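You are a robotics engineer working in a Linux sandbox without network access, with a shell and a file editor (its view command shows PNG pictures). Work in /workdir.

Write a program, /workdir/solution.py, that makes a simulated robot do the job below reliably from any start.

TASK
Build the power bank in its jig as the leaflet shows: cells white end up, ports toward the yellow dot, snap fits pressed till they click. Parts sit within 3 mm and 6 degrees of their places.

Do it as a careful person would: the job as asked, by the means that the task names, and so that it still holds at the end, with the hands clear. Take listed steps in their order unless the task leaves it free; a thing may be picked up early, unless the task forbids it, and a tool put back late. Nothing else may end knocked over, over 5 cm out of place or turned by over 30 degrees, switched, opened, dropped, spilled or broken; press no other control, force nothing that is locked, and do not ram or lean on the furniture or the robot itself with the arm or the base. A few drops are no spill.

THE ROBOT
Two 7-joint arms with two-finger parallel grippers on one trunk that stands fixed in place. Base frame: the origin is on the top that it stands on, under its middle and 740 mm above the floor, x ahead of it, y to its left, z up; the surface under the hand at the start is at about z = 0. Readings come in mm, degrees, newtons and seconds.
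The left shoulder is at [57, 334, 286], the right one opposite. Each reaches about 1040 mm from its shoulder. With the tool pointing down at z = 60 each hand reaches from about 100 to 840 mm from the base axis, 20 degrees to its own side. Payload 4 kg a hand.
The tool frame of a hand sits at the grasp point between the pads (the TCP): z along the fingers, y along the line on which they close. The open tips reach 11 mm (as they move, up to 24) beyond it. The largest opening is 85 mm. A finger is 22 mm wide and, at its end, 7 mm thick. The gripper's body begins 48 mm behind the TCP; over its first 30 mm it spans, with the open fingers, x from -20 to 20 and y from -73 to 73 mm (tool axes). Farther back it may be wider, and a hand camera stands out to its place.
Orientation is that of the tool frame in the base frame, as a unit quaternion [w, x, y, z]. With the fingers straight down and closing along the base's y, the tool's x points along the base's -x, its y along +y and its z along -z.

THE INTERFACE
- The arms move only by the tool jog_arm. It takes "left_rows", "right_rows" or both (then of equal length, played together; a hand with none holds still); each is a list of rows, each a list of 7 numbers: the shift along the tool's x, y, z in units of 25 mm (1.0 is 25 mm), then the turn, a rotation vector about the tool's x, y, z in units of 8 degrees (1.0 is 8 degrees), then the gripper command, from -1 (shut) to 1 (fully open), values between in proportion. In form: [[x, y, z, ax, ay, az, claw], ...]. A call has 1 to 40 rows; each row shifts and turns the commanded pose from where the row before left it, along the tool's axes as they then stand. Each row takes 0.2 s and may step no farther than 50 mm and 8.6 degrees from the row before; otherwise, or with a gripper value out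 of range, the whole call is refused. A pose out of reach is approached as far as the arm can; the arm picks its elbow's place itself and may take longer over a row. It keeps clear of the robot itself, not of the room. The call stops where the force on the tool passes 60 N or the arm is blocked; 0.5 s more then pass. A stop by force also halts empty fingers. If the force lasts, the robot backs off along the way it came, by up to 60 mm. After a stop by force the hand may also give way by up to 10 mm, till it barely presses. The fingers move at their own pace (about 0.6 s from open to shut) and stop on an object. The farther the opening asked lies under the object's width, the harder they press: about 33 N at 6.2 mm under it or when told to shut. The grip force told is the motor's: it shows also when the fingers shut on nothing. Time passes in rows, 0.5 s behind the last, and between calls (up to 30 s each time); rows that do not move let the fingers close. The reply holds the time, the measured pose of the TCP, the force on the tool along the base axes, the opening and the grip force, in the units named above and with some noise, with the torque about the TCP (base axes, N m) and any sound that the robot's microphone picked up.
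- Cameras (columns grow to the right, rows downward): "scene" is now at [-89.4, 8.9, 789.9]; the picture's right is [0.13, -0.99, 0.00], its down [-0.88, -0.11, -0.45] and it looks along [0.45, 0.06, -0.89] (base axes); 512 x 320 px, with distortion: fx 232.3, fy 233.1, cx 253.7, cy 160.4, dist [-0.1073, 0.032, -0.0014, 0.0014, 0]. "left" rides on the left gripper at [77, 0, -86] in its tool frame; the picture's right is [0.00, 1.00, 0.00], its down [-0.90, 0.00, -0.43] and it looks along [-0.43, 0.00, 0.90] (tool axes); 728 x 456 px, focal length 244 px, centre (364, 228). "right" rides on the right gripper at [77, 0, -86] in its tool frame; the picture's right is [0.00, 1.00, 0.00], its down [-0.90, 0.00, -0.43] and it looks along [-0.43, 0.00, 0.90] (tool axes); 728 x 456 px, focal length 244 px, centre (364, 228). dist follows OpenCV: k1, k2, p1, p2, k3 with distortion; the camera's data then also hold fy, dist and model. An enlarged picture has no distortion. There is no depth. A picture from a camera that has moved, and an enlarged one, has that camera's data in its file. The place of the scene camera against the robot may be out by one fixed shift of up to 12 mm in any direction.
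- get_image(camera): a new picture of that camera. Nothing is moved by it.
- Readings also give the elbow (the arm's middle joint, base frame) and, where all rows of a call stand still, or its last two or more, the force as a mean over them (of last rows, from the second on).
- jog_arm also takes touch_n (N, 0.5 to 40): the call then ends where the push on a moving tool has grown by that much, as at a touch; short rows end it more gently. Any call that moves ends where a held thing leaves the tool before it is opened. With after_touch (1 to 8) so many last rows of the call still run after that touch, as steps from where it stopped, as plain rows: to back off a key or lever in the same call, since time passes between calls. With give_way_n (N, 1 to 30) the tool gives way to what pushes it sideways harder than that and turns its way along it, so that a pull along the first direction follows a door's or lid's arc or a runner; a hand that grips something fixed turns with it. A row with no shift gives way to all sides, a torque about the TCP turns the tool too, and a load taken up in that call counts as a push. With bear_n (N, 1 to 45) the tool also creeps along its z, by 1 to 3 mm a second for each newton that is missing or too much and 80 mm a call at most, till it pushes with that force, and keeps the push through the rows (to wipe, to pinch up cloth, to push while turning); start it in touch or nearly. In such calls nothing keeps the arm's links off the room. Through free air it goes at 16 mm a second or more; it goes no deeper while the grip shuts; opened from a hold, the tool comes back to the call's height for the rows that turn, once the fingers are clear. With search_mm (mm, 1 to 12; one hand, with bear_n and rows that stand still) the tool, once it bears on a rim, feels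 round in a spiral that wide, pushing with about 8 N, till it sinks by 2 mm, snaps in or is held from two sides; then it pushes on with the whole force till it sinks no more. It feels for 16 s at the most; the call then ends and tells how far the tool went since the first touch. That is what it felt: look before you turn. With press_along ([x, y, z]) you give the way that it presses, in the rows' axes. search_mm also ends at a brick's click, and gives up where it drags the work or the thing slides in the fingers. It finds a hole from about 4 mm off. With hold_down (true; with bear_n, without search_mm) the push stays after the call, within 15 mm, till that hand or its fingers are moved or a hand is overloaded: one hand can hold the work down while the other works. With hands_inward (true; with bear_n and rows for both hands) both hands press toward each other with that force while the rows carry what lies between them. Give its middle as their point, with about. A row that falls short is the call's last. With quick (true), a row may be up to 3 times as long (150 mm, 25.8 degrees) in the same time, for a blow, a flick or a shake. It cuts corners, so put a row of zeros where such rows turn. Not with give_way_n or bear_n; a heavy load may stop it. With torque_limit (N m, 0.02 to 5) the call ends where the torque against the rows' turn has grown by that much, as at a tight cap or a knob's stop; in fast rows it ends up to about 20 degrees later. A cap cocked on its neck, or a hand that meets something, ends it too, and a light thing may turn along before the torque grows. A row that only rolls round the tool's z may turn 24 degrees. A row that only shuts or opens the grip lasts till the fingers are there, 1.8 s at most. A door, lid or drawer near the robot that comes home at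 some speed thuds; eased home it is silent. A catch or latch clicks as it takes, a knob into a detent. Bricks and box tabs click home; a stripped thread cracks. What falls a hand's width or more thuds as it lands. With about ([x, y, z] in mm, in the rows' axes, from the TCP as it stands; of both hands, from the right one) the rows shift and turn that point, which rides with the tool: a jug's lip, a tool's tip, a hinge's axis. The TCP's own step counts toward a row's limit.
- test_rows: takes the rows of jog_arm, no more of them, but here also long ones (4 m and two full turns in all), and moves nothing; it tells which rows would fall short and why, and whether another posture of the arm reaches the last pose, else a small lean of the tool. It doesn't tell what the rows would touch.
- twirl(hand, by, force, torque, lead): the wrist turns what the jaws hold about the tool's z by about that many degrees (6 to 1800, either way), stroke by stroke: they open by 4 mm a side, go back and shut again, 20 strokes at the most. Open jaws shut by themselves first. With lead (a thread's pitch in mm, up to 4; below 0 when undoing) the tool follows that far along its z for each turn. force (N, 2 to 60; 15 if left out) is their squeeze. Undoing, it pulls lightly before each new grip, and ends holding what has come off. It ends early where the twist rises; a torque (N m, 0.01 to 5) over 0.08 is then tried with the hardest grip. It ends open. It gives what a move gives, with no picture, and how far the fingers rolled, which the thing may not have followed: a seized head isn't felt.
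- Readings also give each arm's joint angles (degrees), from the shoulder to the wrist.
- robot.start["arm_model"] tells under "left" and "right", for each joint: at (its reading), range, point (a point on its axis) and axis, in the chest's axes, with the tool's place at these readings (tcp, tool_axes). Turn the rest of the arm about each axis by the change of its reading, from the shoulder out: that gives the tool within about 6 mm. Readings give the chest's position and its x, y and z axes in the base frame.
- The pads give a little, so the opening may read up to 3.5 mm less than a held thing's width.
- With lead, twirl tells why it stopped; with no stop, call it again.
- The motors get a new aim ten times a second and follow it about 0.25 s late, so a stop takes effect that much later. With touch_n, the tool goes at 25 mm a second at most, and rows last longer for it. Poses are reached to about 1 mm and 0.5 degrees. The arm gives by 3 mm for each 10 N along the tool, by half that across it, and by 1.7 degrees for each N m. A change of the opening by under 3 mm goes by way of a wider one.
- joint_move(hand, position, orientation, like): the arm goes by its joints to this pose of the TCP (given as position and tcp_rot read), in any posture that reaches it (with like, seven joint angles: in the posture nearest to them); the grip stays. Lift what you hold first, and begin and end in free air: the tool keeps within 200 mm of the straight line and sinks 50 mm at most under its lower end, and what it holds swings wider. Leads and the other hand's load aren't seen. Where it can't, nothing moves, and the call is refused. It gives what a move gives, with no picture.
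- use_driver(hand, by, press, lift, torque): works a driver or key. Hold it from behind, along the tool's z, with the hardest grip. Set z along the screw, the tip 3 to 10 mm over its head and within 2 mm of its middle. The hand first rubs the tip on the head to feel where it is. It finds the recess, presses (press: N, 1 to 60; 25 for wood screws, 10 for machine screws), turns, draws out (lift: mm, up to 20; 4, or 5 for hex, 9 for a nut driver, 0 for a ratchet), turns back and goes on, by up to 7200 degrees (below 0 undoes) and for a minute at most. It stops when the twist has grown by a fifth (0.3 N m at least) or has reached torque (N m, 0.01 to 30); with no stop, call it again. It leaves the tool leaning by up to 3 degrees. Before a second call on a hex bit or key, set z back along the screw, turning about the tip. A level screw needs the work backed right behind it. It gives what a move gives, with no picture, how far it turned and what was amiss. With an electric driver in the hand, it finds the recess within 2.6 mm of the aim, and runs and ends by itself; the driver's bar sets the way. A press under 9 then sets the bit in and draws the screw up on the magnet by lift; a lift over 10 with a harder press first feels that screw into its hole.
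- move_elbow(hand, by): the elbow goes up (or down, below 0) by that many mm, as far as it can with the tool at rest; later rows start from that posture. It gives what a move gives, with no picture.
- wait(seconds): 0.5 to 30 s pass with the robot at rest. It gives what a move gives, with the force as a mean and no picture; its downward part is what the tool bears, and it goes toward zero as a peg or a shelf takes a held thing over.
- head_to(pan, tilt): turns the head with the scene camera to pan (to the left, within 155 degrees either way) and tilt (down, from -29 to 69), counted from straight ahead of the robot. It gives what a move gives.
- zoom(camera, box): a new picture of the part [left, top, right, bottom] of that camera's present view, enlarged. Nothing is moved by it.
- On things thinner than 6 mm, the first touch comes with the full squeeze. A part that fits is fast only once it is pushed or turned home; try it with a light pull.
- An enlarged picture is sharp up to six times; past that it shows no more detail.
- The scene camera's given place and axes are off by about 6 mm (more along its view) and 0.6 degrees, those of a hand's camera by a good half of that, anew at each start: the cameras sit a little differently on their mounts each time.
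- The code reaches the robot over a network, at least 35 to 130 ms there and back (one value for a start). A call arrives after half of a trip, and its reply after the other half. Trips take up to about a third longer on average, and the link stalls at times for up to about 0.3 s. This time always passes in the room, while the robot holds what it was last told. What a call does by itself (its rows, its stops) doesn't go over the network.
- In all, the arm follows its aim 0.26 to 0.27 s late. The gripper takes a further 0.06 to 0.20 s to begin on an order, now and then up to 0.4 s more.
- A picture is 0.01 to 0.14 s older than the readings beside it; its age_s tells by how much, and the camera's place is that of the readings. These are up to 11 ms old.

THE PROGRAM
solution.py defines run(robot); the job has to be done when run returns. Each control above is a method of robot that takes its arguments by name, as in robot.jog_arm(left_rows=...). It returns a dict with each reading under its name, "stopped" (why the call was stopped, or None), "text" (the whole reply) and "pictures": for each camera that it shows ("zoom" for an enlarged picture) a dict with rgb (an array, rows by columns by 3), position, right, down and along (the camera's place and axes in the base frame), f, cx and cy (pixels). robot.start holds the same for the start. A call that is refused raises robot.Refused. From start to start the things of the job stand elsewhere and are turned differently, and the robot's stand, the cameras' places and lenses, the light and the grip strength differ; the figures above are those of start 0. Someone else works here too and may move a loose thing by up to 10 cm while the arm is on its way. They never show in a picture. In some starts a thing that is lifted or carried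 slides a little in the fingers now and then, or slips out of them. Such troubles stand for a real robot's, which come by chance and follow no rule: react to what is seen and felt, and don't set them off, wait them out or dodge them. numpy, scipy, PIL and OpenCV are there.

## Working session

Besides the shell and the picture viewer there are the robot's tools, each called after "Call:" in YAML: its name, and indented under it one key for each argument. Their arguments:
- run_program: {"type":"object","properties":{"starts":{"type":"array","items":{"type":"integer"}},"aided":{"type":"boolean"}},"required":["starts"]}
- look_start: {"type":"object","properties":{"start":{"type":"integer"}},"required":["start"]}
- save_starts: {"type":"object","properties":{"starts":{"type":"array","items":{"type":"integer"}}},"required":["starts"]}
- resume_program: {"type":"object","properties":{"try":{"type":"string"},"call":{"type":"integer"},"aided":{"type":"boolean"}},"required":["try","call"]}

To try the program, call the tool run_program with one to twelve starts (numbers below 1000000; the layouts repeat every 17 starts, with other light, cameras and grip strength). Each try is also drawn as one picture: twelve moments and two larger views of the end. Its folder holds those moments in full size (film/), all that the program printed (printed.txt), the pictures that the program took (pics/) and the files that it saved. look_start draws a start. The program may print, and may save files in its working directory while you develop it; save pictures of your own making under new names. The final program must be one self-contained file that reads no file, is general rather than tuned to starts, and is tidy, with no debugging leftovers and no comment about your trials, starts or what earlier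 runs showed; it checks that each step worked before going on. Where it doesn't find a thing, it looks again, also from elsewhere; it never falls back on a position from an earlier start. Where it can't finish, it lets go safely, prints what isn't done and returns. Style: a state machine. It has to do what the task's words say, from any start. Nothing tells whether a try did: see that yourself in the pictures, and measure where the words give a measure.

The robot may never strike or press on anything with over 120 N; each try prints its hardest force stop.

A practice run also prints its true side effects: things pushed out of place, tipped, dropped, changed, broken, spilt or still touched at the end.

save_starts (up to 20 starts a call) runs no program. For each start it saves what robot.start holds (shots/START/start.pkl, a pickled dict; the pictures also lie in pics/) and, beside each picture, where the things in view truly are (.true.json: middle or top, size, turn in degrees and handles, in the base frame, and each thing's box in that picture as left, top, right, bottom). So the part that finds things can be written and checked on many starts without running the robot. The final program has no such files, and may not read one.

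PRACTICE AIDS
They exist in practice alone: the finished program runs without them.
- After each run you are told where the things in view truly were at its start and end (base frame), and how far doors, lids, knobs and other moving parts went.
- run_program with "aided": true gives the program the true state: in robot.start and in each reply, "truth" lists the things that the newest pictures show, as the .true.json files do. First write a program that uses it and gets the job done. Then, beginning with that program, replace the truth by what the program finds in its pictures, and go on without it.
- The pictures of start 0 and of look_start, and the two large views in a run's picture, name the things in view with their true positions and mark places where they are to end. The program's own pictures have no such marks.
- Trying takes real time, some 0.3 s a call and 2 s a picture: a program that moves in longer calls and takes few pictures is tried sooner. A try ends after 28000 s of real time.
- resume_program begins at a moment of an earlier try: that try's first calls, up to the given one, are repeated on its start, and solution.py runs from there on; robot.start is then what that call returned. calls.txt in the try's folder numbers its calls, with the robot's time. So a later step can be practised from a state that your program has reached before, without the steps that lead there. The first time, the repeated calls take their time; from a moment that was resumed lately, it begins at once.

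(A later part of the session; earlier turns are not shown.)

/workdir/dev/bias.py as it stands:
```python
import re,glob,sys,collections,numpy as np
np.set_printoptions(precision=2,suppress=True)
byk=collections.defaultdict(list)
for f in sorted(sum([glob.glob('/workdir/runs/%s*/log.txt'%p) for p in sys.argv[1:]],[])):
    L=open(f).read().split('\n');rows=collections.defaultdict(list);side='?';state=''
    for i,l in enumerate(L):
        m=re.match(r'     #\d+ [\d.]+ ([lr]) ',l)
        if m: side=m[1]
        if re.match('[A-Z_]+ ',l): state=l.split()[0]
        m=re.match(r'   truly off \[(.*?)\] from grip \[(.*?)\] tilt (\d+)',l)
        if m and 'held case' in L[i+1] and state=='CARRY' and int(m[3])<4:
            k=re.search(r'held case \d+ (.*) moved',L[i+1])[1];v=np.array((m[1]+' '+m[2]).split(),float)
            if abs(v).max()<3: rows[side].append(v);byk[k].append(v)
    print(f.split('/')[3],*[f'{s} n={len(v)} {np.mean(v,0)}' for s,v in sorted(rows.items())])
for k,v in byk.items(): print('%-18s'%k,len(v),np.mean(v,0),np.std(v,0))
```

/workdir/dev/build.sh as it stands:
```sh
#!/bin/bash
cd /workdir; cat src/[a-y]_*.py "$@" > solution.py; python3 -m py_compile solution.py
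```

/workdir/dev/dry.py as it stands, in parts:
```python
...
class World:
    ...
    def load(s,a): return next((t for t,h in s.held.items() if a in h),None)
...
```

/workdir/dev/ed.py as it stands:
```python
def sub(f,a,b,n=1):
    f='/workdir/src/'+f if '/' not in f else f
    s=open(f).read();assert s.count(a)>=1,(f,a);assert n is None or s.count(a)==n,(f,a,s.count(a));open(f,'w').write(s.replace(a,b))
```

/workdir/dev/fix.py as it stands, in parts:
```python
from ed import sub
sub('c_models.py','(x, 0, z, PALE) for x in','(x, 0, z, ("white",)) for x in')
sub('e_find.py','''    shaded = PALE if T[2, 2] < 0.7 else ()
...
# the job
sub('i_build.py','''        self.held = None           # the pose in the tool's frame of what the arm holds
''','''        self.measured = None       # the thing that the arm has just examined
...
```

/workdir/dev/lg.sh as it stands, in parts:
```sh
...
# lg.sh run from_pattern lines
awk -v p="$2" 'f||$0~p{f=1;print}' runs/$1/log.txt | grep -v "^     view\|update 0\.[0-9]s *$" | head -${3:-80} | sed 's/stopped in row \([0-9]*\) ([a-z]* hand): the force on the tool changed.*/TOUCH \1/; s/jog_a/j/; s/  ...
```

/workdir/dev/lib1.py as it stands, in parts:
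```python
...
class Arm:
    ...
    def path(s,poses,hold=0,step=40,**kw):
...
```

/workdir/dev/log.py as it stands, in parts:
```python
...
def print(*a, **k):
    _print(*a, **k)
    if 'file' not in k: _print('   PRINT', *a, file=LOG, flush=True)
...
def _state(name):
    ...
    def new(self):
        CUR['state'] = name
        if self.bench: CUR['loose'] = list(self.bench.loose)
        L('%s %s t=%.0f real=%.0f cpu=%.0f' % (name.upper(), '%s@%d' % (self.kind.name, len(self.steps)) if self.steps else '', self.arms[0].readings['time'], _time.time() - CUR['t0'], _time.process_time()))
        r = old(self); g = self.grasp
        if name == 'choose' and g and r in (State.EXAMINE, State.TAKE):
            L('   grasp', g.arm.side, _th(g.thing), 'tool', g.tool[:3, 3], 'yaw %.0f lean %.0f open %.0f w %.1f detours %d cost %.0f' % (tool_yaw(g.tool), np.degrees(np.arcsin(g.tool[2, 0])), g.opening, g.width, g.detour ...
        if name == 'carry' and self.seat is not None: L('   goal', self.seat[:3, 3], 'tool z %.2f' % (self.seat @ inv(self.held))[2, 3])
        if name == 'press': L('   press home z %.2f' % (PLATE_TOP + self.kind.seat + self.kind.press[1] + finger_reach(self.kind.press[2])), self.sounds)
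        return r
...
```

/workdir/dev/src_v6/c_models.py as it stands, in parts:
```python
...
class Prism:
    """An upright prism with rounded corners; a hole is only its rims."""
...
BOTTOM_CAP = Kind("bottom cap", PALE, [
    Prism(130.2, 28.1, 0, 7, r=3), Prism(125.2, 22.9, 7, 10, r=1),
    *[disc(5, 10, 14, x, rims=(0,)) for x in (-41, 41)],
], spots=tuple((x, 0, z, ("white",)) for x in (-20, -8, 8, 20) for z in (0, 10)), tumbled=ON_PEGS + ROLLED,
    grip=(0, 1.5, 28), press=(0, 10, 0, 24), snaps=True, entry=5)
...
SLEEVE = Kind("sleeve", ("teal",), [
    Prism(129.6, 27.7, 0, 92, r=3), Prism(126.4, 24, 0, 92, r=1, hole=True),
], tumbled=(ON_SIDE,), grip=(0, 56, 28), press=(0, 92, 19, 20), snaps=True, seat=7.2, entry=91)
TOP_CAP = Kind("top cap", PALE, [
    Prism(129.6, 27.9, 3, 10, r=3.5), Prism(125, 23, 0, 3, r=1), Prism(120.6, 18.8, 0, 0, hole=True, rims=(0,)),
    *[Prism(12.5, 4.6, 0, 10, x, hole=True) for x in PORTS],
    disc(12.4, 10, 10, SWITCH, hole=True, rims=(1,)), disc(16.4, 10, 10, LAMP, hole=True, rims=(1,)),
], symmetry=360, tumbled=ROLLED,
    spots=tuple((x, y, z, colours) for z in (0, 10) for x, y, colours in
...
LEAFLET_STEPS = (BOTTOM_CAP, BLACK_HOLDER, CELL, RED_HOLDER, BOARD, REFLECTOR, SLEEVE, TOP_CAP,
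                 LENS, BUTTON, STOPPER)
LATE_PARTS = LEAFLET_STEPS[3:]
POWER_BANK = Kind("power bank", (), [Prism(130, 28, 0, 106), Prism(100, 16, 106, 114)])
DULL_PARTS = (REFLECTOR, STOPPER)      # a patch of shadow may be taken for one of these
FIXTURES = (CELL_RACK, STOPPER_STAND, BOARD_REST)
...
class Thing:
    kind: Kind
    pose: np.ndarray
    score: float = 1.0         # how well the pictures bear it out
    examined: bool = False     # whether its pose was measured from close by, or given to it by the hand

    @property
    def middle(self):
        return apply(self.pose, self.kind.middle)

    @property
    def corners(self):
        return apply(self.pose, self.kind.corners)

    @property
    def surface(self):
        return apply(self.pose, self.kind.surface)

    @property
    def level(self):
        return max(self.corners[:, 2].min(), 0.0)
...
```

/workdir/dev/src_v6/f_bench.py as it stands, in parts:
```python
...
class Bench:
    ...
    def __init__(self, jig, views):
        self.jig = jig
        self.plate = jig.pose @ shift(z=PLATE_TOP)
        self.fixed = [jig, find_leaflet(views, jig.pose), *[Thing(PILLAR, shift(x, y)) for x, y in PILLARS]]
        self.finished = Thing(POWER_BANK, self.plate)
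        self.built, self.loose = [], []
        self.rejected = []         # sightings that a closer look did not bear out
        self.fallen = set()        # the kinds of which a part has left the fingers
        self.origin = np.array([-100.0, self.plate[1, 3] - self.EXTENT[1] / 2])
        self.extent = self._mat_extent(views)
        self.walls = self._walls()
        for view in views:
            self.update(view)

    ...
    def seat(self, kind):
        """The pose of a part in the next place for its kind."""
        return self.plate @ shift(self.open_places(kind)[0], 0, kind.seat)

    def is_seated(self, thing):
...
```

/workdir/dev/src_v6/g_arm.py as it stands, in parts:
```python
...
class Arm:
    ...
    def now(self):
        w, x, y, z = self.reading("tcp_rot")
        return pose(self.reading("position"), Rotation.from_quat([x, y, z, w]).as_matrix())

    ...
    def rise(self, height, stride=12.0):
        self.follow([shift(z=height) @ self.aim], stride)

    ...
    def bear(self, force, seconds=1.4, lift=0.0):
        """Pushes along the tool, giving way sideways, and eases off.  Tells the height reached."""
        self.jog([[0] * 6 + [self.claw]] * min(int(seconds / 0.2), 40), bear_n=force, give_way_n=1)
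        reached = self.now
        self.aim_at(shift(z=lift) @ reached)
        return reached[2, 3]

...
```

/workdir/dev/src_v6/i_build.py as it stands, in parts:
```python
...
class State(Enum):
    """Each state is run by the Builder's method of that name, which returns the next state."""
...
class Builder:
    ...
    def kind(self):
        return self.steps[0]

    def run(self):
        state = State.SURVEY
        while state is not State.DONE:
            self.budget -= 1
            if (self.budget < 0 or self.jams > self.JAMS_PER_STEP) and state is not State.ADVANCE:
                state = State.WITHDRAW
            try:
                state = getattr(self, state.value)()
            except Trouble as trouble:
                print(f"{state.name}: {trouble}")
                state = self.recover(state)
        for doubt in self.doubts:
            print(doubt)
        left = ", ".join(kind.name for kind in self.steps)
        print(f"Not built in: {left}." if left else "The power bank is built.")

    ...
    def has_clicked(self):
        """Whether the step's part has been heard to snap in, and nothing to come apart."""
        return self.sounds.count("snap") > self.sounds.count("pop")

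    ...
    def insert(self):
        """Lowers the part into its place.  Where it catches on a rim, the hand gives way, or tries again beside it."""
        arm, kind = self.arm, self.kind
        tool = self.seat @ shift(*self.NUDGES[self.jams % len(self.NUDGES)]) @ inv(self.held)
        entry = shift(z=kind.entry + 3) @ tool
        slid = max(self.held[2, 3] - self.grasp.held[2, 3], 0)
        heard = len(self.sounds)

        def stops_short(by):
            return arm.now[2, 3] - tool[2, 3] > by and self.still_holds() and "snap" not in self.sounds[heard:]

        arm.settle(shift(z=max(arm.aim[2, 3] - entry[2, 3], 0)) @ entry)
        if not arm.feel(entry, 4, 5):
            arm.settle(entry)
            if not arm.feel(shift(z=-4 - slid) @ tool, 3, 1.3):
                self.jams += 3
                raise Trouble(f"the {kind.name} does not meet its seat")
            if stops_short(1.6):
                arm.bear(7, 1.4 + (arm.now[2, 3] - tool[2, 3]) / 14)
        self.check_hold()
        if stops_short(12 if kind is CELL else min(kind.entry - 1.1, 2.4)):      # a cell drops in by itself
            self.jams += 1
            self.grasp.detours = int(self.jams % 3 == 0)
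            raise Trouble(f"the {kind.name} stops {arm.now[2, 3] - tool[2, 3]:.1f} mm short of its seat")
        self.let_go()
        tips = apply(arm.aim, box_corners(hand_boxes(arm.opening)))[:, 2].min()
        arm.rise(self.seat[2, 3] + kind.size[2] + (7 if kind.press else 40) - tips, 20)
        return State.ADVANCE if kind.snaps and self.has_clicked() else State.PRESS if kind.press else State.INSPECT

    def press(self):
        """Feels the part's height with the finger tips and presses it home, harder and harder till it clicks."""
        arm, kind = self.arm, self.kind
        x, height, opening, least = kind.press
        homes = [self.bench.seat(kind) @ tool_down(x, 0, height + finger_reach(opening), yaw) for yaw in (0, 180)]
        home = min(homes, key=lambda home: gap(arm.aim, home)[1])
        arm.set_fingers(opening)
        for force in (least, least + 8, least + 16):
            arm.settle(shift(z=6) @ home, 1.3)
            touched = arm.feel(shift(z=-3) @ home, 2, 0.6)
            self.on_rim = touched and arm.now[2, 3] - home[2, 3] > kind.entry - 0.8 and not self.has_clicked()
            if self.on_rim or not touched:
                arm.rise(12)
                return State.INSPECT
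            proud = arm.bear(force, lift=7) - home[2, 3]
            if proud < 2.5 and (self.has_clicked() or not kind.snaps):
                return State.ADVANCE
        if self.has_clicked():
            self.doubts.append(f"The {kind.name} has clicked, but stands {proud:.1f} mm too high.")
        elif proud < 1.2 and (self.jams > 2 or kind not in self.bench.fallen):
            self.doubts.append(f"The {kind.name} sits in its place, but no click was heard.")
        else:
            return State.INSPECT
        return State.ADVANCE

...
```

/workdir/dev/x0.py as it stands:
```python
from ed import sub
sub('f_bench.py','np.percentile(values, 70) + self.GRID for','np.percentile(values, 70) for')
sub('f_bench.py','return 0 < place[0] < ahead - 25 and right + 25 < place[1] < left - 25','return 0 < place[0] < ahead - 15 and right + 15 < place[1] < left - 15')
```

```bash
cd /workdir; cat src/d_fit.py; sed -n 215,348p src/e_find.py
```

```text
# ------------------------------------------------------------------ fitting shapes to edges

def visible_edges(kind, T, view, cover=()):
    """The edges of a thing at pose T that a view shows; cover lists (prisms, pose) in the way."""
    eye = apply(inv(T), view.eye)
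    points, directions = map(np.concatenate, zip(*[p.edges(eye) for p in kind.prisms]))
    seen = view.inside(view.project(apply(T, points)), 4)
    for solid in kind.solids:
        seen &= ~solid.hides(points, eye, -0.35)
    for prisms, place, margin in [(view.hand, view.tool, 0.7), *[(p, at, 0.3) for p, at in cover]]:
        back = inv(place)
        local, local_eye = apply(back @ T, points), apply(back, view.eye)
        for solid in prisms:
            seen &= ~solid.hides(local, local_eye, margin)
    return points[seen], directions[seen]


def edge_pixels(points, directions, T, view):
    """Pixel places of edge points, the edges' normals in the picture, and mm per pixel."""
    world = apply(T, points)
    pixels = view.project(world)
    along = view.project(apply(T, points + 0.1 * directions)) - pixels
    along /= np.linalg.norm(along, axis=1, keepdims=True) + 1e-9
    return pixels, np.c_[-along[:, 1], along[:, 0]], view.pixel_size(world)


def find_edges(view, pixels, normals, scale, reach):
    """The way along each normal to the likeliest edge (pixels), and that edge's strength."""
    span = max(reach / np.median(scale), 1.0)
    steps = np.arange(-int(4 * span) - 3, int(4 * span) + 4) * 0.5
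    line = pixels[:, None] + steps[:, None] * normals[:, None]
    aside = np.c_[normals[:, 1], -normals[:, 0]][:, None] * 1.5
    tone = view.tone(0.8)
    profile = (sample(tone, line - aside) + sample(tone, line) + sample(tone, line + aside)) / 3
    slope = np.linalg.norm(profile[:, 2:] - profile[:, :-2], axis=2)
    left, here, right = slope[:, :-2], slope[:, 1:-1], slope[:, 2:]
    steps = steps[2:-2]
    merit = np.sqrt(here) * (here >= left) * (here > right) * np.exp(-0.5 * (steps / span) ** 2)
    best = np.arange(len(pixels)), merit.argmax(1)
    curve = np.minimum(left[best] - 2 * here[best] + right[best], -1e-6)
    offset = steps[best[1]] + np.clip(0.25 * (left[best] - right[best]) / curve, -0.25, 0.25)
    return offset, here[best] * (merit[best] > 0)


def edge_weights(strength):
    return np.clip(strength / 0.3 - 0.15, 0, 1)


@dataclass
class Fit:
    pose: np.ndarray
    support: float      # share of the expected edges that were found in their places
    count: int          # number of edge points in view


def fit_edges(kind, T, views, freedom, frame=None, cover=(), reaches=(2.0, 1.4, 1.0, 0.7, 0.5, 0.4)):
    """Refines the pose T.  freedom holds how far it may shift and turn about each axis of frame."""
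    if frame is None:
        frame = flat(*apply(T, kind.middle), heading(kind.lengthwise(T)))
    freedom = np.asarray(freedom, float)
    free = np.flatnonzero(freedom)
    local, step = inv(frame) @ T, np.zeros(6)
    support, count = 0.0, 0
    for reach in reaches:
        now = frame @ twist(step) @ local
        nudged = [frame @ twist(step + 0.05 * np.eye(6)[k]) @ local for k in free]
        rows, misses, weights, slack = [], [], [], []
        for view in views:
            points, directions = visible_edges(kind, now, view, cover)
            if len(points) < 4:
                continue
            pixels, normals, scale = edge_pixels(points, directions, now, view)
            offset, strength = find_edges(view, pixels, normals, scale, reach)
            rows.append(np.stack([((view.project(apply(N, points)) - pixels) * normals).sum(1) * scale / 0.05
                                  for N in nudged], 1))
            misses.append(offset * scale)
            weights.append(edge_weights(strength))
            slack.append(np.maximum(0.45, 0.8 * scale))
        if not rows:
            return Fit(T, 0.0, 0)
        J, miss, weight, slack = map(np.concatenate, (rows, misses, weights, slack))
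        prior = 0.5 / freedom[free] ** 2
        change = np.zeros(len(free))
        for _ in range(5):
            w = weight / (1 + ((miss - J @ change) / np.maximum(0.5 * reach, 0.5 * slack)) ** 2) ** 2
            change = np.linalg.solve(J.T @ (J * w[:, None]) + np.diag(prior), J.T @ (w * miss) - prior * step[free])
        step[free] += change
        support = float(np.mean(np.minimum(2 * weight, 1) * (abs(miss - J @ change) < slack)))
        count = len(miss)
    return Fit(frame @ twist(step) @ local, support, count)


def hole_support(kind, T, views, cover):
    """How well views bear out a thing's holes, which tell best which side is up; a half if none shows."""
    holes = copy(kind)
    holes.prisms = [prism for prism in kind.prisms if prism.hole]
    fit = holes.prisms and fit_edges(holes, T, views, (1, 1, 0, 0, 0, 0), cover=cover, reaches=(0.7, 0.4))
    return fit.support if fit and fit.count > 15 else 0.5


def scan_edges(kind, poses, view, blur, cover=()):
    """How well the picture's edges bear out each of many poses near the first."""
    points, directions = visible_edges(kind, poses[0], view, cover)
    if len(points) < 4:
        return np.zeros(len(poses))
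    _, normals, scale = edge_pixels(points, directions, poses[0], view)
    sigma = max(round(blur / np.median(scale), 1), 0.8)
    tone = view.tone(sigma)
    pixels = view.project(np.einsum("kij,nj->kni", poses[:, :3, :3], points) + poses[:, None, :3, 3])
    step = sample(tone, pixels + sigma * normals) - sample(tone, pixels - sigma * normals)
    return np.tanh(np.linalg.norm(step, axis=2) / 1.2).mean(1)


def calibrate(views, jig, cover=()):
    """Finds the jig's pose and each camera's error on its mount from views of the jig by hand."""
    sides = list(views)
    unknown = np.zeros(3 + 6 * len(sides))
    seen = []
    for side in sides:
        for view in views[side]:
            seen.append((sides.index(side), view, fit_jig(view, jig, cover)))
    seen = [(k, view, fit.pose) for k, view, fit in seen if fit.support > 0.4]
    marks = np.array([(x, y, PLATE_TOP) for x in (-80, 0, 80) for y in (-28, 28)], float)
    targets = [view.project(apply(T, marks)) for _, view, T in seen]

    def misses(values):
        T = jig @ flat(values[0], values[1], 0, values[2])
        out = [values[3:] * np.tile([0.01] * 3 + [0.1] * 3, len(sides))]
        for (k, view, _), target in zip(seen, targets):
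            view.remount(values[3 + 6 * k:9 + 6 * k])
            world = apply(T, marks)
            out.append(((view.project(world) - target) * view.pixel_size(world)[:, None]).ravel())
        return np.concatenate(out)

    result = least_squares(misses, unknown, loss="soft_l1", f_scale=0.3)
    values = result.x
    misses(values)
    errors = {side: values[3 + 6 * k:9 + 6 * k] + CLOSE_RANGE_TRIM for k, side in enumerate(sides)}
    used = min(sum(k == i for k, _, _ in seen) for i in range(len(sides)))
    return jig @ flat(values[0], values[1], 0, values[2]), errors, used, float(np.sqrt(np.mean(result.fun ** 2)))


def fit_jig(view, jig, cover=()):
    """The jig's pose as one view of an uncalibrated camera shows it."""
    for xy, z, yaw, blur in ((around(18, 2), [0], [0], 1.8), (around(3, 1), around(8, 4), around(2, 1), 0.8)):
        poses = spread(jig, list(product(xy, xy, z, [0], [0], yaw)), jig)
        jig = poses[scan_edges(JIG, poses, view, blur, cover).argmax()]
    return fit_edges(JIG, jig, [view], (9, 9, 9, 1, 1, 3), cover=cover)


            for view in views:
                counts = np.sum(view.shows(world, colours), 2)
                seen, right = seen + counts[0], right + counts[1]
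        best, score = poses[(right / seen).argmax()], (right / seen).max()
    return Thing(LEAFLET, best, score)


# ------------------------------------------------------------------ measuring from close by

def measure(thing, views, others, fallen=False):
    """The thing with its pose as views from two places show it.  One that has fallen may lie on another."""
    near = [other for other in others if other.kind not in (LEAFLET, PILLAR) and thing.distance_to(other) < 80]
    guesses, eye = [thing], views[0].eye
    for level in {round(other.top) for other in near if fallen and other.top < 30 and thing.distance_to(other) < 3}:
        if level > thing.level + 4:
            rise = (eye - thing.middle) * (level - thing.level) / (eye - thing.middle)[2]
            guesses.append(replace(thing, pose=shift(*rise) @ thing.pose))
    return max((measure_on_level(guess, views, near, fallen) for guess in guesses),
               key=lambda found: found.score - 0.1 * (found.level > thing.level + 4))


def measure_on_level(thing, views, near, fallen):
    """Measures a thing that lies about as high as was thought, any way up."""
    kind = thing.kind
    views = sorted(views, key=lambda view: -round(thing.hidden_share(view.eye, near) * 3))
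    view = views[-1]
    cover = [(other.kind.solids, other.pose) for other in near if other.top > thing.top + 3 or kind is CELL]
    propped = kind not in FIXTURES and any(thing.distance_to(other) < 3 for other in near)
    masking = [other for other in near if other.top > thing.top + 3 or other.kind in FIXTURES
               or other.top > thing.level + 3 and kind.resembles(other.kind)]
    evidence = Evidence(kind, view, claims([other for other in masking if other.score > 0.7], view))

    def fitted(guess):
        fit = fit_resting(kind, guess, views, cover, propped)
        found = Thing(kind, fit.pose, examined=True)
        spots = max(spot_share(kind, fit.pose, view) for view in views)
        found.score = (fit.support + evidence.rate(found)) / 2 * (0.5 + 0.5 * spots)
        if fallen and not kind.small:
            found.score += 0.3 * (hole_support(kind, fit.pose, views, cover) - 0.6)
        return found

    def merit(found):
        as_known = thing.examined and not thing.upright and found.pose[:3, 2] @ thing.pose[:3, 2] > 0.7
        return found.score + (0.05 * kind.small if fallen or kind is STOPPER else 0.2) * found.upright + 0.15 * as_known

    found = [fitted(thing.pose)]
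    for tilt in (UPRIGHT, *kind.tumbled):
        _, T = evidence.match(resting(kind, tilt, thing.level), view.project(thing.middle),
                              (16 if fallen else 10) / view.scale_at(thing.middle))
        two_ways = kind.symmetry == 360 or not kind.long and abs(T[2, 2]) < 0.9
        found += [fitted(T) for T in (T, reversed_pose(kind, T))[:1 + two_ways]]
        if two_ways and kind.small and fallen:
            found.append(fitted(fit_any_heading(kind, T, views, cover)))
        best = max(found, key=merit)
        if best.upright and not fallen and best.score > (0.8 if kind is STOPPER else 0.65):
            break
    return best


def fit_any_heading(kind, T, views, cover):
    """The pose near T, turned any way about the vertical, that the edges bear out best."""
    middle, fits = shift(*apply(T, kind.middle)), []
    for yaw in range(0, 360, 15):
        poses = spread(T, [(x, y, 0, 0, 0, yaw) for x, y in product(around(5, 1), repeat=2)], middle)
        merit = sum(scan_edges(kind, poses, view, 0.6, cover) for view in views)
        fits += [fit_edges(kind, guess, views, (3, 3, 0, 0, 0, 4), cover=cover) for guess in poses[[0, merit.argmax()]]]
    return max(fits, key=attrgetter("support")).pose


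def fit_resting(kind, T, views, cover, propped):
    """Fits a thing that lies on the mat or, if another is near enough to prop it, higher up or aslant."""
    def heights(T):
        return apply(T, kind.corners)[:, 2]

    spin = 4 if kind.symmetry or abs(T[2, 2]) < 0.9 else 0
    slope = 12 if kind.long else 24 if kind is CELL and spin else 0
    frame = flat(*apply(T, kind.middle), heading(kind.lengthwise(T)))
    sight = apply(inv(frame), views[-1].eye)
    rises = [rise for rise in around(24, 1.5) if heights(T).min() + rise > -3]
    steps = [(*(sight * rise / sight[2] + (along, 0, 0)), 0, pitch, 0) for rise, along, pitch
             in product(rises, around(min(slope, 4), 2), around(slope, 2))]
    poses = spread(T, steps, frame)
    merit = sum(scan_edges(kind, poses, view, 0.7, cover) for view in views)
    aloft = fit_edges(kind, poses[merit.argmax()], views, (3, 3, 3, 4 * kind.long, slope / 3, spin), cover=cover)

    up = np.round(T[2, :3]) if abs(T[2, :3]).max() > 0.95 else T[2, :3]
    tilt = Rotation.align_vectors([0, 0, 1], T[:3, :3] @ up)[0].as_rotvec(degrees=True)
    level = spread(T, [(0, 0, 0, *tilt)], shift(*frame[:3, 3]))[0]
    level = spread(level, [(*sight * -heights(level).min() / sight[2], 0, 0, 0)], frame)[0]
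    on_mat = fit_edges(kind, level, views, (3, 3, 0, 0, 0, spin), cover=cover)
    raised = heights(aloft.pose).mean() - heights(on_mat.pose).mean() > 1.5
    return aloft if raised and aloft.support > on_mat.support + (0 if propped else 0.25) else on_mat


def shows_seated(thing, view, built):
    """Whether a view shows a thing just where it should be among the built ones, the right way up."""
    cover = [(other.kind.solids, other.pose) for other in built]
    fit = fit_edges(thing.kind, thing.pose, [view], (1.5, 1.5, 0, 0, 0, 0), cover=cover)
    return fit.support > 0.85 and gap(fit.pose, thing.pose)[0] < 2.5 and spot_share(thing.kind, fit.pose, view) > 0.75


def bite(kind, held):
    """How far a held thing can slide before it leaves the fingers."""
    return float(np.clip(finger_reach(kind.grip[2]) - apply(held, kind.corners)[:, 2].min(), 0, 38))


def squared(kind, held):
    """The poses into which the fingers may roll a long thing that they took aslant."""
    roll = np.degrees(np.arctan2(held[1, 2], held[1, 1])) % 90
    return [held @ shift(*kind.middle) @ turn("x", by) @ shift(*-kind.middle)
            for by in (roll, roll - 90) if 5 < abs(by) < 50]


def measure_held(kind, held, view):
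    """The fit of a thing between the fingers, in which it may have slid or swung; its pose is the tool's frame.

    A small thing shows too little of its distance to tell a slide from a shift across, so it is given one or the other.
    """
    pads, start = view.tool @ shift(z=16), view.tool @ held
    big, spin = not kind.small, 0.5 if kind.symmetry else 0
    best = fit_edges(kind, start, [view], (1.5, 0.5, 1.5 * big, 0, 2 * big, spin), pads)
    merit = best.support + 0.06 - 0.06 * kind.small * max(gap(start, best.pose)[0] - 1.2, 0)
    slides = sorted(np.arange(-30 if big else -8, bite(kind, held)), key=abs)
    for across, swings in ((around(2 * big, 1), [0]), (around(12 * big, 1.5), around(15, 2.5))):
        poses = spread(start, [(x, 0, z, 0, swing, 0) for x, z, swing in product(across, slides, swings)], pads)
        for k in np.argsort(-scan_edges(kind, poses, view, 0.6))[:6:3]:
            slid = fit_edges(kind, poses[k], [view], (1.5 * big, 0.5, 1.5, 0, 2, spin), pads)
            moved = inv(pads) @ slid.pose @ inv(start) @ pads
            value = slid.support - 0.012 * abs(rotvec(moved)[1]) - 0.008 * abs(moved[0, 3])
            if value > merit:
                best, merit = slid, value
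    return Fit(inv(view.tool) @ best.pose, best.support, best.count)
```

```bash
cd /workdir; python3 - <<'E'
import json,glob
seen=set()
for f in sorted(glob.glob('shots/*/pics/*.true.json'))[:12]:
    d=json.load(open(f))
    for t in (d if isinstance(d,list) else d.get('things',d)):
        if t['name'].split()[-1] in ('cap','sleeve') and t['name'] not in seen:
            seen.add(t['name']);print(t)
E
python3 dev/bias.py 025 026 | tail -12; cat dev/r.py
```

```text
{'name': 'white bottom cap', 'centre': [138.0, 230.0, 7.0], 'size': [130.0, 28.0, 14.0], 'yaw': -8.0, 'tilt': 0, 'foot_top_z': [0.0, 14.0]}
{'name': 'teal sleeve', 'centre': [461.0, -252.0, 46.0], 'size': [130.0, 28.0, 92.0], 'yaw': -103.0, 'tilt': 0, 'foot_top_z': [0.0, 92.0], 'box': [0, 134, 91, 183]}
{'name': 'white top cap', 'centre': [184.0, -63.0, 5.0], 'size': [130.0, 28.0, 10.0], 'yaw': -120.0, 'tilt': 0, 'foot_top_z': [0.0, 10.0]}
026_start95 l n=2 [ 0.31 -0.04  0.08  0.17  0.24  0.22] r n=10 [-0.44 -0.47 -0.12 -0.49 -0.18  0.19]
bottom cap         14 [-0.15 -0.07 -0.57 -0.05  0.04  0.37] [0.46 0.43 0.33 0.43 0.34 0.49]
black cell holder  13 [-0.42 -0.13 -0.11 -0.34  0.05  0.41] [0.26 0.38 0.32 0.21 0.24 0.72]
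cell               110 [-0.45 -0.14 -0.12 -0.46 -0.01 -0.01] [0.44 0.36 0.38 0.49 0.27 0.67]
red cell holder    13 [-0.63 -0.06 -0.46 -0.54  0.19 -0.03] [0.42 0.43 0.62 0.63 0.3  0.4 ]
charge board       13 [-0.7  -0.31 -0.13 -0.37 -0.12  0.21] [0.35 0.35 0.48 0.59 0.32 0.66]
torch reflector    12 [-0.82 -0.14  0.17 -0.66 -0.07  0.17] [0.37 0.37 0.7  0.33 0.36 0.7 ]
sleeve             12 [-0.09 -0.17 -0.53 -0.24 -0.12  0.19] [0.34 0.51 0.47 0.48 0.28 0.28]
top cap            11 [-0.22 -0.13 -0.17 -0.23 -0.03  0.14] [0.26 0.38 0.33 0.59 0.25 0.4 ]
torch lens         11 [-0.69  0.03 -0.01 -0.6   0.09 -0.01] [0.43 0.35 0.42 0.39 0.2  0.42]
button             11 [-0.55 -0.19 -0.06 -0.34 -0.15 -0.06] [0.45 0.38 0.38 0.4  0.31 0.38]
dust stopper       52 [-0.52 -0.18  0.17 -0.52 -0.16  0.16] [0.41 0.34 0.48 0.41 0.36 0.47]
from dv import *
K={k.name:k for k in LEAFLET_STEPS+FIXTURES+(JIG,LEAFLET,PILLAR)}
class Run:
    def __init__(s,name):
        f=glob.glob('/workdir/runs/*%s*/data.pkl'%name)[-1];s.V,s.C=pickle.load(open(f,'rb'))[:2]
        s.err={d['side']:d['err'] for d in s.V}
    def view(s,n):
        d=s.V[n];pic={**d['pic'],'rgb':cv2.imdecode(d['pic']['rgb'],1)}
        return View(pic,d['tcp'],d['w'],s.err[d['side']],d['hue'])
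def things(l): return [Thing(K[n],T,sc,ex) for n,T,sc,ex in l]
class Fake:
    class Refused(Exception): pass
    n=0
    def test_rows(s,**k): Fake.n+=1;return {'text':'every row is in reach'}
def builder(R,case,layout):
    th=things(R.C[case][2]);V=[R.view(n) for n,d in enumerate(R.V) if d['state']=='survey' and d['tcp'][2]>350 and d['call']]
    up=Bench.update;Bench.update=lambda *a:None;B=Bench(th[0],V);Bench.update=up
    rest=th[5:];B.built=[t for t in rest if t.score==1.0 and not t.examined];B.loose=[t for t in rest if t not in B.built]
    f=Fake();f.start=pickle.load(open(f'/workdir/shots/{layout}/start.pkl','rb'));b=Builder(f);b.bench=B;b.planner=Planner(B,b.arms);b.steps=b.steps[len(B.built):]
    for a in b.arms: put(a,b.planner.station(a))
    return b
def put(a,T,q=None):
    a.aim=T;a.readings[a.side+'_joint angles']=a.posture(T) if q is None else q
    x,y,z,w=Rotation.from_matrix(T[:3,:3]).as_quat();a.readings[a.side+'_position']=T[:3,3];a.readings[a.side+'_tcp_rot']=[w,x,y,z]
def dls(a,q,goal,step=8):
    """min-norm prediction of a jog"""
    start=a.tool_at(q);n=int(max(gap(start,goal)[0]/step,1))+1;q=q.astype(float).copy()
    for k in range(1,n+1):
        T=blend(start,goal,k/n)
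        for it in range(2):
            F=a.tool_at(q);err=lambda A,B:np.r_[B[:3,3]-A[:3,3],A[:3,:3]@rotvec(inv(A)@B)*5]
            J=np.array([err(F,a.tool_at(q+.1*e))*10 for e in np.eye(7)]).T
            q+=J.T@np.linalg.solve(J@J.T+1e-3*np.eye(6),err(F,T))
    return q
```

```bash
cd /workdir; cat dev/ed.py; python3 - <<'E'
import sys; sys.path.insert(0,'dev')
from ed import sub
sub('c_models.py','Prism(130.2, 28.1, 0, 7, r=3)','Prism(129.6, 27.9, 0, 7, r=3)')
sub('c_models.py','LATE_PARTS = LEAFLET_STEPS[3:]\n','LATE_PARTS = LEAFLET_STEPS[3:]\nHOUSING = (BOTTOM_CAP, SLEEVE, TOP_CAP)      # all later parts rest on these\n')
sub('f_bench.py','''        self.built, self.loose = [], []
''','''        self.built, self.loose = [], []
        self.excess = 0.0          # how much higher than planned the housing has come to stand
''')
sub('f_bench.py','0, kind.seat)\n','0, kind.seat + self.excess)\n')
sub('i_build.py','''    def run(self):
''','''    @property
    def leeway(self):
        """How much higher than planned a part's seat is taken to be when it stops short again and again."""
        return 0.25 * max(self.jams - 3, 0)

    def run(self):
''')
sub('i_build.py','min(kind.entry - 1.1, 2.4)):      # a cell drops in by itself','min(kind.entry - 1.1, 2.4) + self.leeway):      # a cell drops in by itself')
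sub('i_build.py','''        return State.ADVANCE if kind.snaps and self.has_clicked() else State.PRESS if kind.press else State.INSPECT
''','''        if kind.snaps and self.has_clicked() and kind not in HOUSING:
            return State.ADVANCE
        return State.PRESS if kind.press else State.INSPECT
''')
sub('i_build.py','''            self.on_rim = touched and arm.now[2, 3] - home[2, 3] > kind.entry - 0.8 and not self.has_clicked()
            if self.on_rim or not touched:
                arm.rise(12)
                return State.INSPECT
            proud = arm.bear(force, lift=7) - home[2, 3]
            if proud < 2.5 and (self.has_clicked() or not kind.snaps):
                return State.ADVANCE
''','''            felt, fast = arm.now[2, 3] - home[2, 3], self.has_clicked()
            self.on_rim = touched and felt > kind.entry - 0.8 + self.leeway and not fast
            if self.on_rim or not touched:
                arm.rise(12)
                return State.INSPECT
            proud = arm.bear(force, lift=7) - home[2, 3]
            if proud < 2.5 + self.leeway and (self.has_clicked() or not kind.snaps):
                if kind in HOUSING and fast and felt > 0.6:
                    self.bench.excess += min(felt, proud + 0.5)
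                return State.ADVANCE
''')
E
sed -i 's/(PLATE_TOP + self.kind.seat + self.kind.press/(PLATE_TOP + self.bench.excess + self.kind.seat + self.kind.press/' dev/log.py
for s in 100 103 104 105 106 107; do echo == $s; grep -n "PRINT\|REFUSED" runs/028_start$s/log.txt | cut -c1-260; done
```

```text
def sub(f,a,b,n=1):
    f='/workdir/src/'+f if '/' not in f else f
    s=open(f).read();assert s.count(a)>=1,(f,a);assert n is None or s.count(a)==n,(f,a,s.count(a));open(f,'w').write(s.replace(a,b))
== 100
412:   PRINT CARRY: stopped (left hand): the held thing left the tool; the commanded pose is now the measured one
477:   PRINT TAKE: the fingers did not shut on the cell
822:   PRINT TAKE: the fingers did not shut on the torch reflector
1124:   PRINT The power bank is built.
== 103
332:   PRINT CARRY: stopped (left hand): the held thing left the tool; the commanded pose is now the measured one
564:   PRINT The cell is not where it was seen.
1235:   PRINT The power bank is built.
== 104
440:   PRINT INSERT: the cell stops 16.9 mm short of its seat
802:   PRINT CARRY: stopped (right hand): the held thing left the tool; the commanded pose is now the measured one
1039:   PRINT DETOUR: stopped in row 1 (left hand): the held thing left the tool; the commanded pose is now the measured one
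1141:   PRINT The power bank is built.
== 105
256:   PRINT TAKE: the fingers met something at the cell
276:   PRINT TAKE: the fingers met something at the cell
657:   PRINT The torch reflector is not where it was seen.
680:   PRINT The torch reflector is not where it was seen.
980:     REFUSED joint_move right at [383.7   6.5  64.4] [9.0, 51.0, -10.0, 108.0, -59.0, 50.0, 150.0] {'position': [450.35, -67.93, 60.4], 'orientation': [-0.17, 0.81, -0.47, -0.3], 'like': [10.42, 49.88, 0.0, 96.02, -44.89, 59.1, -38.0]} joint_move was refus
981:   PRINT DETOUR: joint_move was refused: it found no way there; nothing moved
986:     REFUSED joint_move right at [383.4   6.2  83.9] [9.0, 48.0, -10.0, 108.0, -58.0, 52.0, 147.0] {'position': [450.35, -92.93, 60.46], 'orientation': [-0.17, 0.81, -0.47, -0.3], 'like': [7.57, 49.57, 0.0, 96.87, -43.42, 59.82, -36.24]} joint_move was ref
987:   PRINT DETOUR: joint_move was refused: it found no way there; nothing moved
1045:   PRINT The power bank is built.
== 106
455:   PRINT INSERT: the charge board stops 6.1 mm short of its seat
793:   PRINT The power bank is built.
== 107
137:   PRINT TAKE: the fingers met something at the black cell holder
777:   PRINT The power bank is built.
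```

```bash
cd /workdir; f(){ sed -n "$2" runs/028_start$1/log.txt | grep -v "^     view\|update 0\.[0-9]s *$" | sed 's/stopped in row \([0-9]*\) ([a-z]* hand): the force on the tool changed.*/TOUCH \1/; s/jog_a/j/; s/  */ /g; s/ real=.*//; s/ yaw 0.0 tilt 0.0//g; s/tilt 0.0 lvl 0.0 //g; s/touch_n/t/; s/, .give_way_n.: 1//' | cut -c1-190; echo; }; f 105 236,300p; f 107 120,160p; f 105 955,1000p
```

```text
ADVANCE cell@14 t=332
CHOOSE cell@13 t=332
 #172 336.3 l j n=1 [379.4 100.3 160.1] w 29.9 F [-0.5 0.4 -0.1] 
 #173 338.9 l joint n=0 [441.5 297.6 180.4] w 29.9 F [ 0.6 -0.4 0.3] ('Q', [4, 19, 0, 109, 0, 52, 18])
 grasp left cell [459.1 339.3 33. ] lvl 0.0 s 0.85 tool [459.12 339.29 54.33] yaw -202 lean -0 open 30 w 18.3 detours 0 cost -1
EXAMINE cell@13 t=339
 + torch reflector [443.2 403.6 5.5] lvl 0.0 s 0.77 
 #177 341.9 l j n=3 [458.4 339.4 129.9] w 29.9 F [ 0.9 0.2 -0.3] 
 measure case 19 cell [459.1 339.3 33. ] lvl 0.0 s 0.85 -> cell [459.8 338.3 37.3] lvl 4.3 s 0.88 0.9s 
 measure case 20 cell rack [458.8 356.7 11. ] yaw 90.0 s 0.76 -> cell rack [458.4 356.7 11. ] yaw 89.9 s 0.73 3.1s 
CHOOSE cell@13 t=343
 grasp left cell [459.8 338.3 37.3] lvl 4.3 s 0.88 tool [459.77 338.29 58.61] yaw -202 lean -0 open 30 w 18.3 detours 0 cost -43
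TAKE cell@13 t=343
 #180 348.6 l j n=1 [459.5 338.2 135. ] w 29.9 F [ 0.2 0.1 -0.1] 
 #181 349.6 l j n=2 [460.2 338.4 101.7] w 29.9 F [ 0.4 -0.7 0.1] 
 #182 351.7 l j n=15 {'t': 5} [459.5 338.3 86.2] w 29.9 F [-0.1 0.8 1.3] TOUCH 8
 PRINT TAKE: the fingers met something at the cell
 #183 353.4 l j n=5 {'t': 8} [459.8 338. 106.5] w 29.9 F [ 0.3 -0.4 0.2] 
CHOOSE cell@13 t=353
 #184 356.9 l j n=1 [459.1 338.2 127.8] w 29.9 F [0.3 0.4 1. ] 
 #185 359.0 l joint n=0 [461.4 300.8 184.3] w 29.9 F [-0.8 -0.3 -0.2] ('Q', [5, 21, 1, 106, -1, 54, 0])
 #186 360.0 l joint n=0 [460.3 293.1 184.1] w 29.9 F [0. 0.2 0.3] ('Q', [6, 21, 2, 106, -1, 54, -4])
 grasp left cell [459.8 338.3 37.3] lvl 4.3 s 0.88 tool [459.77 338.29 58.61] yaw -180 lean -0 open 30 w 18.3 detours 0 cost -1
EXAMINE cell@13 t=360
 update 2.3s 
 #190 364.7 l j n=3 [459.8 339. 134.6] w 29.9 F [ 0.1 -0.4 0.5] 
 measure case 22 cell [459.8 338.3 37.3] lvl 4.3 s 0.88 -> cell [459.7 338.5 36.7] lvl 3.7 s 0.90 1.3s 
 measure case 23 cell rack [458.4 356.7 11. ] yaw 89.9 s 0.76 -> cell rack [458.6 353.1 11. ] yaw 89.9 s 0.64 3.5s 
CHOOSE cell@13 t=366
 grasp left cell [459.7 338.5 36.7] lvl 3.7 s 0.90 tool [459.72 338.51 58.01] yaw -180 lean -0 open 30 w 18.3 detours 0 cost -42
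TAKE cell@13 t=366
 #193 373.1 l j n=1 [459.9 338.7 133.5] w 29.9 F [-0.3 -0.7 0.3] 
 #194 374.1 l j n=2 [459.4 338.8 100.6] w 29.9 F [ 0.2 0.8 -0.1] 
 #195 376.3 l j n=15 {'t': 5} [460.3 338.6 86.7] w 29.9 F [0.1 0.1 1. ] TOUCH 8
 PRINT TAKE: the fingers met something at the cell
 #196 377.9 l j n=5 {'t': 8} [459.7 338.5 106.8] w 29.9 F [ 0.1 -0.7 0.2] 
CHOOSE cell@13 t=378
 #197 382.7 l j n=1 [459.1 338.6 127.5] w 29.9 F [-0.2 -0.1 -0.1] 
 #198 385.2 l joint n=0 [433.4 310.4 184.2] w 29.9 F [-0.2 0.5 -0.1] ('Q', [2, 17, -1, 111, 0, 52, 36])
 #199 386.4 l joint n=0 [427.4 306.6 183.6] w 29.9 F [-0.3 -0.3 0.7] ('Q', [2, 17, -2, 112, 1, 52, 41])
 grasp left cell [459.7 338.5 36.7] lvl 3.7 s 0.90 tool [459.72 338.51 58.01] yaw -225 lean -0 open 30 w 18.3 detours 0 cost -2
EXAMINE cell@13 t=386
 update 1.1s 
 #203 389.9 l j n=3 [460.3 338.7 132.9] w 29.9 F [ 0.3 0.5 -0.3] 
 measure case 25 cell [459.7 338.5 36.7] lvl 3.7 s 0.90 -> cell [459.8 338.8 36.5] lvl 3.5 s 0.91 0.5s 
 measure case 26 cell rack [458.6 353.1 11. ] yaw 89.9 s 0.76 -> cell rack [458.9 356.4 11. ] yaw 90.0 s 0.59 1.1s 
CHOOSE cell@13 t=391
 grasp left cell [459.8 338.8 36.5] lvl 3.5 s 0.91 tool [459.77 338.76 57.82] yaw -225 lean -0 open 30 w 18.3 detours 0 cost -42
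TAKE cell@13 t=391
 #206 396.1 l j n=1 [459.9 338.8 133.4] w 29.9 F [0.3 0.6 0.5] 
 #207 397.1 l j n=2 [459.5 338.4 100.3] w 29.9 F [-0.2 -0.2 -0.5] 
 #208 400.8 l j n=15 {'t': 5} [459.5 338.7 56.9] w 29.9 F [-0.3 0.1 -0.4] 
 #209 402.0 l j n=2 [459.5 338.7 56.9] w 18.1 F [ 0.1 -0.6 -0.7] 
 #210 403.2 l j n=3 {'t': 8} [459.9 338.9 71. ] w 18.1 F [-0.1 0.4 -0.2] 
CARRY cell@13 t=403
 #211 404.5 l j n=2 [461. 339.1 152.7] w 18.1 F [ 1.4 0.4 -0.1] 
 #212 406.3 l joint n=0 [408. 196.3 179.1] w 18.1 F [ 0.3 -0.1 -0.5] ('Q', [20, 18, -1, 111, 0, 51, 50])

 grasp left black cell holder [350.8 171.9 12.5] lvl 0.0 s 0.92 tool [350.83 171.91 27.11] yaw -180 lean -0 open 35 w 22.9 detours 0 cost 4
EXAMINE black cell holder@16 t=175
 + cell [399.5 208.2 33. ] lvl 0.0 s 0.67 
 - cell [399.2 209.3 33. ] lvl 0.0 s 0.61
 #84 177.7 l j n=3 [351.1 173. 88.5] w 34.9 F [0.7 0.4 0.1] 
 measure case 8 black cell holder [350.8 171.9 12.5] lvl 0.0 s 0.92 -> black cell holder [350. 170.7 12.5] yaw -0.1 s 0.93 2.9s 
 measure case 9 cell [399.5 208.2 33. ] lvl 0.0 s 0.67 -> cell [400.1 207.5 33. ] lvl 0.0 s 0.77 0.5s 
CHOOSE black cell holder@16 t=179
 grasp left black cell holder [350. 170.7 12.5] yaw -0.1 s 0.93 tool [350.02 170.75 27.11] yaw -180 lean -0 open 35 w 22.9 detours 0 cost -37
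TAKE black cell holder@16 t=179
 #87 183.8 l j n=1 [350.3 171. 88.8] w 34.9 F [-0.4 0.5 -0.7] 
 #88 184.8 l j n=2 [351.2 171.6 55.1] w 34.9 F [-0.5 0.6 0.5] 
 #89 185.7 l joint n=0 [350.2 170.4 56.3] w 34.9 F [-0.1 -0.1 0.3] ('Q', [30, 29, 1, 127, -1, 24, -27])
 #90 187.2 l j n=10 {'t': 5} [350. 171.5 47.6] w 34.9 F [0.2 0. 0.3] TOUCH 5
 PRINT TAKE: the fingers met something at the black cell holder
 #91 188.7 l j n=4 {'t': 8} [349.6 171.2 68.5] w 34.7 F [ 0.6 -0.3 -0.4] 
CHOOSE black cell holder@16 t=189
 #92 191.6 l j n=2 [350.1 170.6 128.2] w 34.7 F [ 0. -0.3 0. ] 
 #93 201.8 l joint n=0 [350.3 216. 139. ] w 34.7 F [-0.2 -0.3 0.1] ('Q', [20, 15, -2, 125, 1, 39, 158])
 grasp left black cell holder [350. 170.7 12.5] yaw -0.1 s 0.93 tool [350.02 170.75 27.11] yaw -0 lean -0 open 35 w 22.9 detours 0 cost 11
EXAMINE black cell holder@16 t=202
 + cell [401.4 206.4 33. ] lvl 0.0 s 0.85
 + cell [460.4 238.8 33. ] lvl 0.0 s 0.52
 + black cell holder [291.9 164.9 12.5] lvl 0.0 s 0.88 
 - cell [400.1 207.5 33. ] lvl 0.0 s 0.67
 - black cell holder [350. 170.7 12.5] yaw -0.1 s 0.70
 #97 205.0 l j n=3 [349.2 170.1 88.1] w 34.7 F [ 0.4 -1. 0.6] 
 measure case 11 black cell holder [291.9 164.9 12.5] lvl 0.0 s 0.88 -> black cell holder [293.1 164.2 12.5] yaw 0.4 s 0.88 1.8s 
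 measure case 12 red cell holder [210.6 101.1 9.2] yaw 100.5 s 0.98 -> red cell holder [211.9 101.1 9.2] yaw 100.6 s 0.93 0.7s 
CHOOSE black cell holder@16 t=206
 grasp left black cell holder [293.1 164.2 12.5] yaw 0.4 s 0.88 tool [341.1 164.52 27.11] yaw 0 lean -0 open 35 w 22.9 detours 0 cost 7
TAKE black cell holder@16 t=206
 #100 210.9 l j n=1 [340.7 164.9 89.9] w 34.7 F [-0.2 -0.1 0. ] 
 #101 211.9 l j n=2 [339.2 163.7 57.7] w 34.7 F [1.4 0.4 0.6] 
 #102 212.8 l joint n=0 [341. 164.3 56. ] w 34.7 F [-0.5 0.1 1.1] ('Q', [30, 29, -1, 128, 1, 23, 149])

 #708 1225.3 l joint n=0 [317. 636.9 340.4] w 21.2 F [ 0.1 -0.8 -0.3] ('Q', [-48, 12, 3, 86, -1, 82, 141])
 #709 1226.6 r j n=1 [ 453.7 -399.3 339.7] w 28.1 F [-0.5 0.4 -0.7] 
 #710 1227.6 r joint n=0 [ 459.6 -379. 339.7] w 28.1 F [-0.6 -0.3 0. ] ('Q', [-10, 14, 0, 84, -3, 84, 102])
 #711 1230.6 r joint n=0 [462.8 -85.8 136. ] w 28.1 F [-0.2 0.5 0.6] ('Q', [3, 43, -3, 96, -45, 66, 136])
 #712 1231.8 r joint n=0 [451.2 -43.5 127.5] w 28.1 F [ 0. -0.3 -0.2] ('Q', [6, 46, -3, 98, -53, 65, 140])
 #714 1233.0 r j n=2 [451.9 -43.9 85.3] w 28.1 F [-0.3 0.2 -0.3] 
 grasp right dust stopper [375.5 24.1 4.6] yaw -67.7 tilt 90.0 lvl 0.0 s 0.80 tool [382.83 6.12 24.81] yaw -68 lean 50 open 28 w 15.8 detours 1 cost 262
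EXAMINE dust stopper@1 t=1233
 update 2.0s 
 #717 1237.6 r j n=3 [395.9 -25.8 53.5] w 28.1 F [ 0. -0.2 -0.4] 
 measure case 92 dust stopper [375.5 24.1 4.6] yaw -67.7 tilt 90.0 lvl 0.0 s 0.80 -> dust stopper [375.5 23.6 4.6] yaw -65.0 tilt 90.0 lvl 0.0 s 0.87 2.4s 
CHOOSE dust stopper@1 t=1239
 grasp right dust stopper [375.5 23.6 4.6] yaw -65.0 tilt 90.0 lvl 0.0 s 0.87 tool [383.71 5.97 24.81] yaw -65 lean 50 open 28 w 15.8 detours 1 cost 196
TAKE dust stopper@1 t=1239
 #720 1242.7 r j n=1 [398.8 -24.5 53.7] w 28.1 F [ 0.2 0.7 -0.7] 
 #721 1243.8 r j n=2 [386.6 -1.5 32.7] w 28.1 F [ 0. 0.2 -0.1] 
 #722 1244.7 r joint n=0 [387.4 -1.9 32.3] w 28.1 F [-0.1 0.2 -0.9] ('Q', [8, 55, -10, 107, -60, 49, 154])
 #723 1246.5 r j n=5 {'t': 5} [383.5 6.8 25.3] w 28.1 F [-0.3 -0.2 0.9] 
 #724 1247.9 r j n=2 [383.5 6.7 25.3] w 16.1 F [ 0.1 -0.2 0.2] 
 #725 1249.1 r j n=3 {'t': 8} [383.4 6.4 39.1] w 16.1 F [0.3 0.3 0. ] 
CARRY dust stopper@1 t=1249
DETOUR dust stopper@1 t=1249
 #726 1253.8 r j n=1 [383.7 6.5 64.4] w 16.1 F [ 0.1 -0.3 -0.3] 
 REFUSED joint_move right at [383.7 6.5 64.4] [9.0, 51.0, -10.0, 108.0, -59.0, 50.0, 150.0] {'position': [450.35, -67.93, 60.4], 'orientation': [-0.17, 0.81, -0.47, -0.3], 'like': [10.42, 49
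 PRINT DETOUR: joint_move was refused: it found no way there; nothing moved
 #727 1255.6 r j n=5 {'t': 8} [383.5 6.2 84.1] w 16.1 F [-0.2 0.5 0.7] 
CARRY dust stopper@1 t=1256
DETOUR dust stopper@1 t=1256
 #728 1263.1 r j n=1 [383.4 6.2 83.9] w 16.1 F [-0.1 0.2 -0.1] 
 REFUSED joint_move right at [383.4 6.2 83.9] [9.0, 48.0, -10.0, 108.0, -58.0, 52.0, 147.0] {'position': [450.35, -92.93, 60.46], 'orientation': [-0.17, 0.81, -0.47, -0.3], 'like': [7.57, 49
 PRINT DETOUR: joint_move was refused: it found no way there; nothing moved
 #729 1264.7 r j n=4 {'t': 8} [383.5 6.1 104. ] w 16.1 F [ 0.2 -0.5 -0.4] 
CARRY dust stopper@1 t=1265
DETOUR dust stopper@1 t=1265
 #730 1272.0 r j n=1 [383.5 6.2 103.8] w 16.1 F [-0.1 1.1 0. ] 
 #731 1273.5 r joint n=0 [334.9 -4.4 104.1] w 16.1 F [-0.6 0.4 -0.6] ('Q', [19, 43, -3, 107, -48, 59, 132])
 #732 1274.6 r joint n=0 [314.2 -13.5 67.9] w 16.1 F [-0.5 -0.1 -0.5] ('Q', [25, 46, 2, 107, -47, 59, 131])
 #733 1276.9 r joint n=0 [267.7 -63.6 68.1] w 16.1 F [ 0.2 -0.9 -0.4] ('Q', [34, 43, 1, 105, -23, 61, 102])
 #734 1278.7 r joint n=0 [ 271.7 -100.4 68.2] w 16.1 F [ 0.8 -0.5 -0.3] ('Q', [42, 42, 1, 104, -7, 64, 83])
 #735 1281.4 r joint n=0 [ 348.7 -108.9 76.8] w 16.1 F [-0.4 0.1 -0.4] ('Q', [57, 44, 0, 101, 26, 64, 45])
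 #736 1282.9 r joint n=0 [379.7 -81.6 76.8] w 16.1 F [-0.1 -0.2 -0.4] ('Q', [62, 46, 0, 101, 38, 63, 31])
 #738 1284.0 r j n=2 [379.5 -81.5 36.5] w 16.1 F [ 1. -0.4 -0.7] 
 #739 1286.5 r j n=11 {'t': 2} [379.5 -82.3 26.9] w 16.1 F [ 0.4 -0.1 1.2] TOUCH 9
 #740 1287.7 r j n=2 [379.5 -82.3 26.9] w 25.0 F [-0.1 -0.4 -1.2] 
```

```bash
cd /workdir; dev/build.sh dev/log.py; cd dev; timeout 500 python3 dry.py full 0-1 2>&1 | tail -8
```

```text
  File "numpy/random/_generator.pyx", line 5082, in numpy.random._generator.default_rng
  File "numpy/random/_pcg64.pyx", line 123, in numpy.random._pcg64.PCG64.__init__
  File "numpy/random/bit_generator.pyx", line 535, in numpy.random.bit_generator.BitGenerator.__init__
  File "numpy/random/bit_generator.pyx", line 315, in numpy.random.bit_generator.SeedSequence.__init__
  File "numpy/random/bit_generator.pyx", line 389, in numpy.random.bit_generator.SeedSequence.get_assembled_entropy
  File "numpy/random/bit_generator.pyx", line 140, in numpy.random.bit_generator._coerce_to_uint32_array
  File "numpy/random/bit_generator.pyx", line 70, in numpy.random.bit_generator._int_to_uint32_array
ValueError: expected non-negative integer
```

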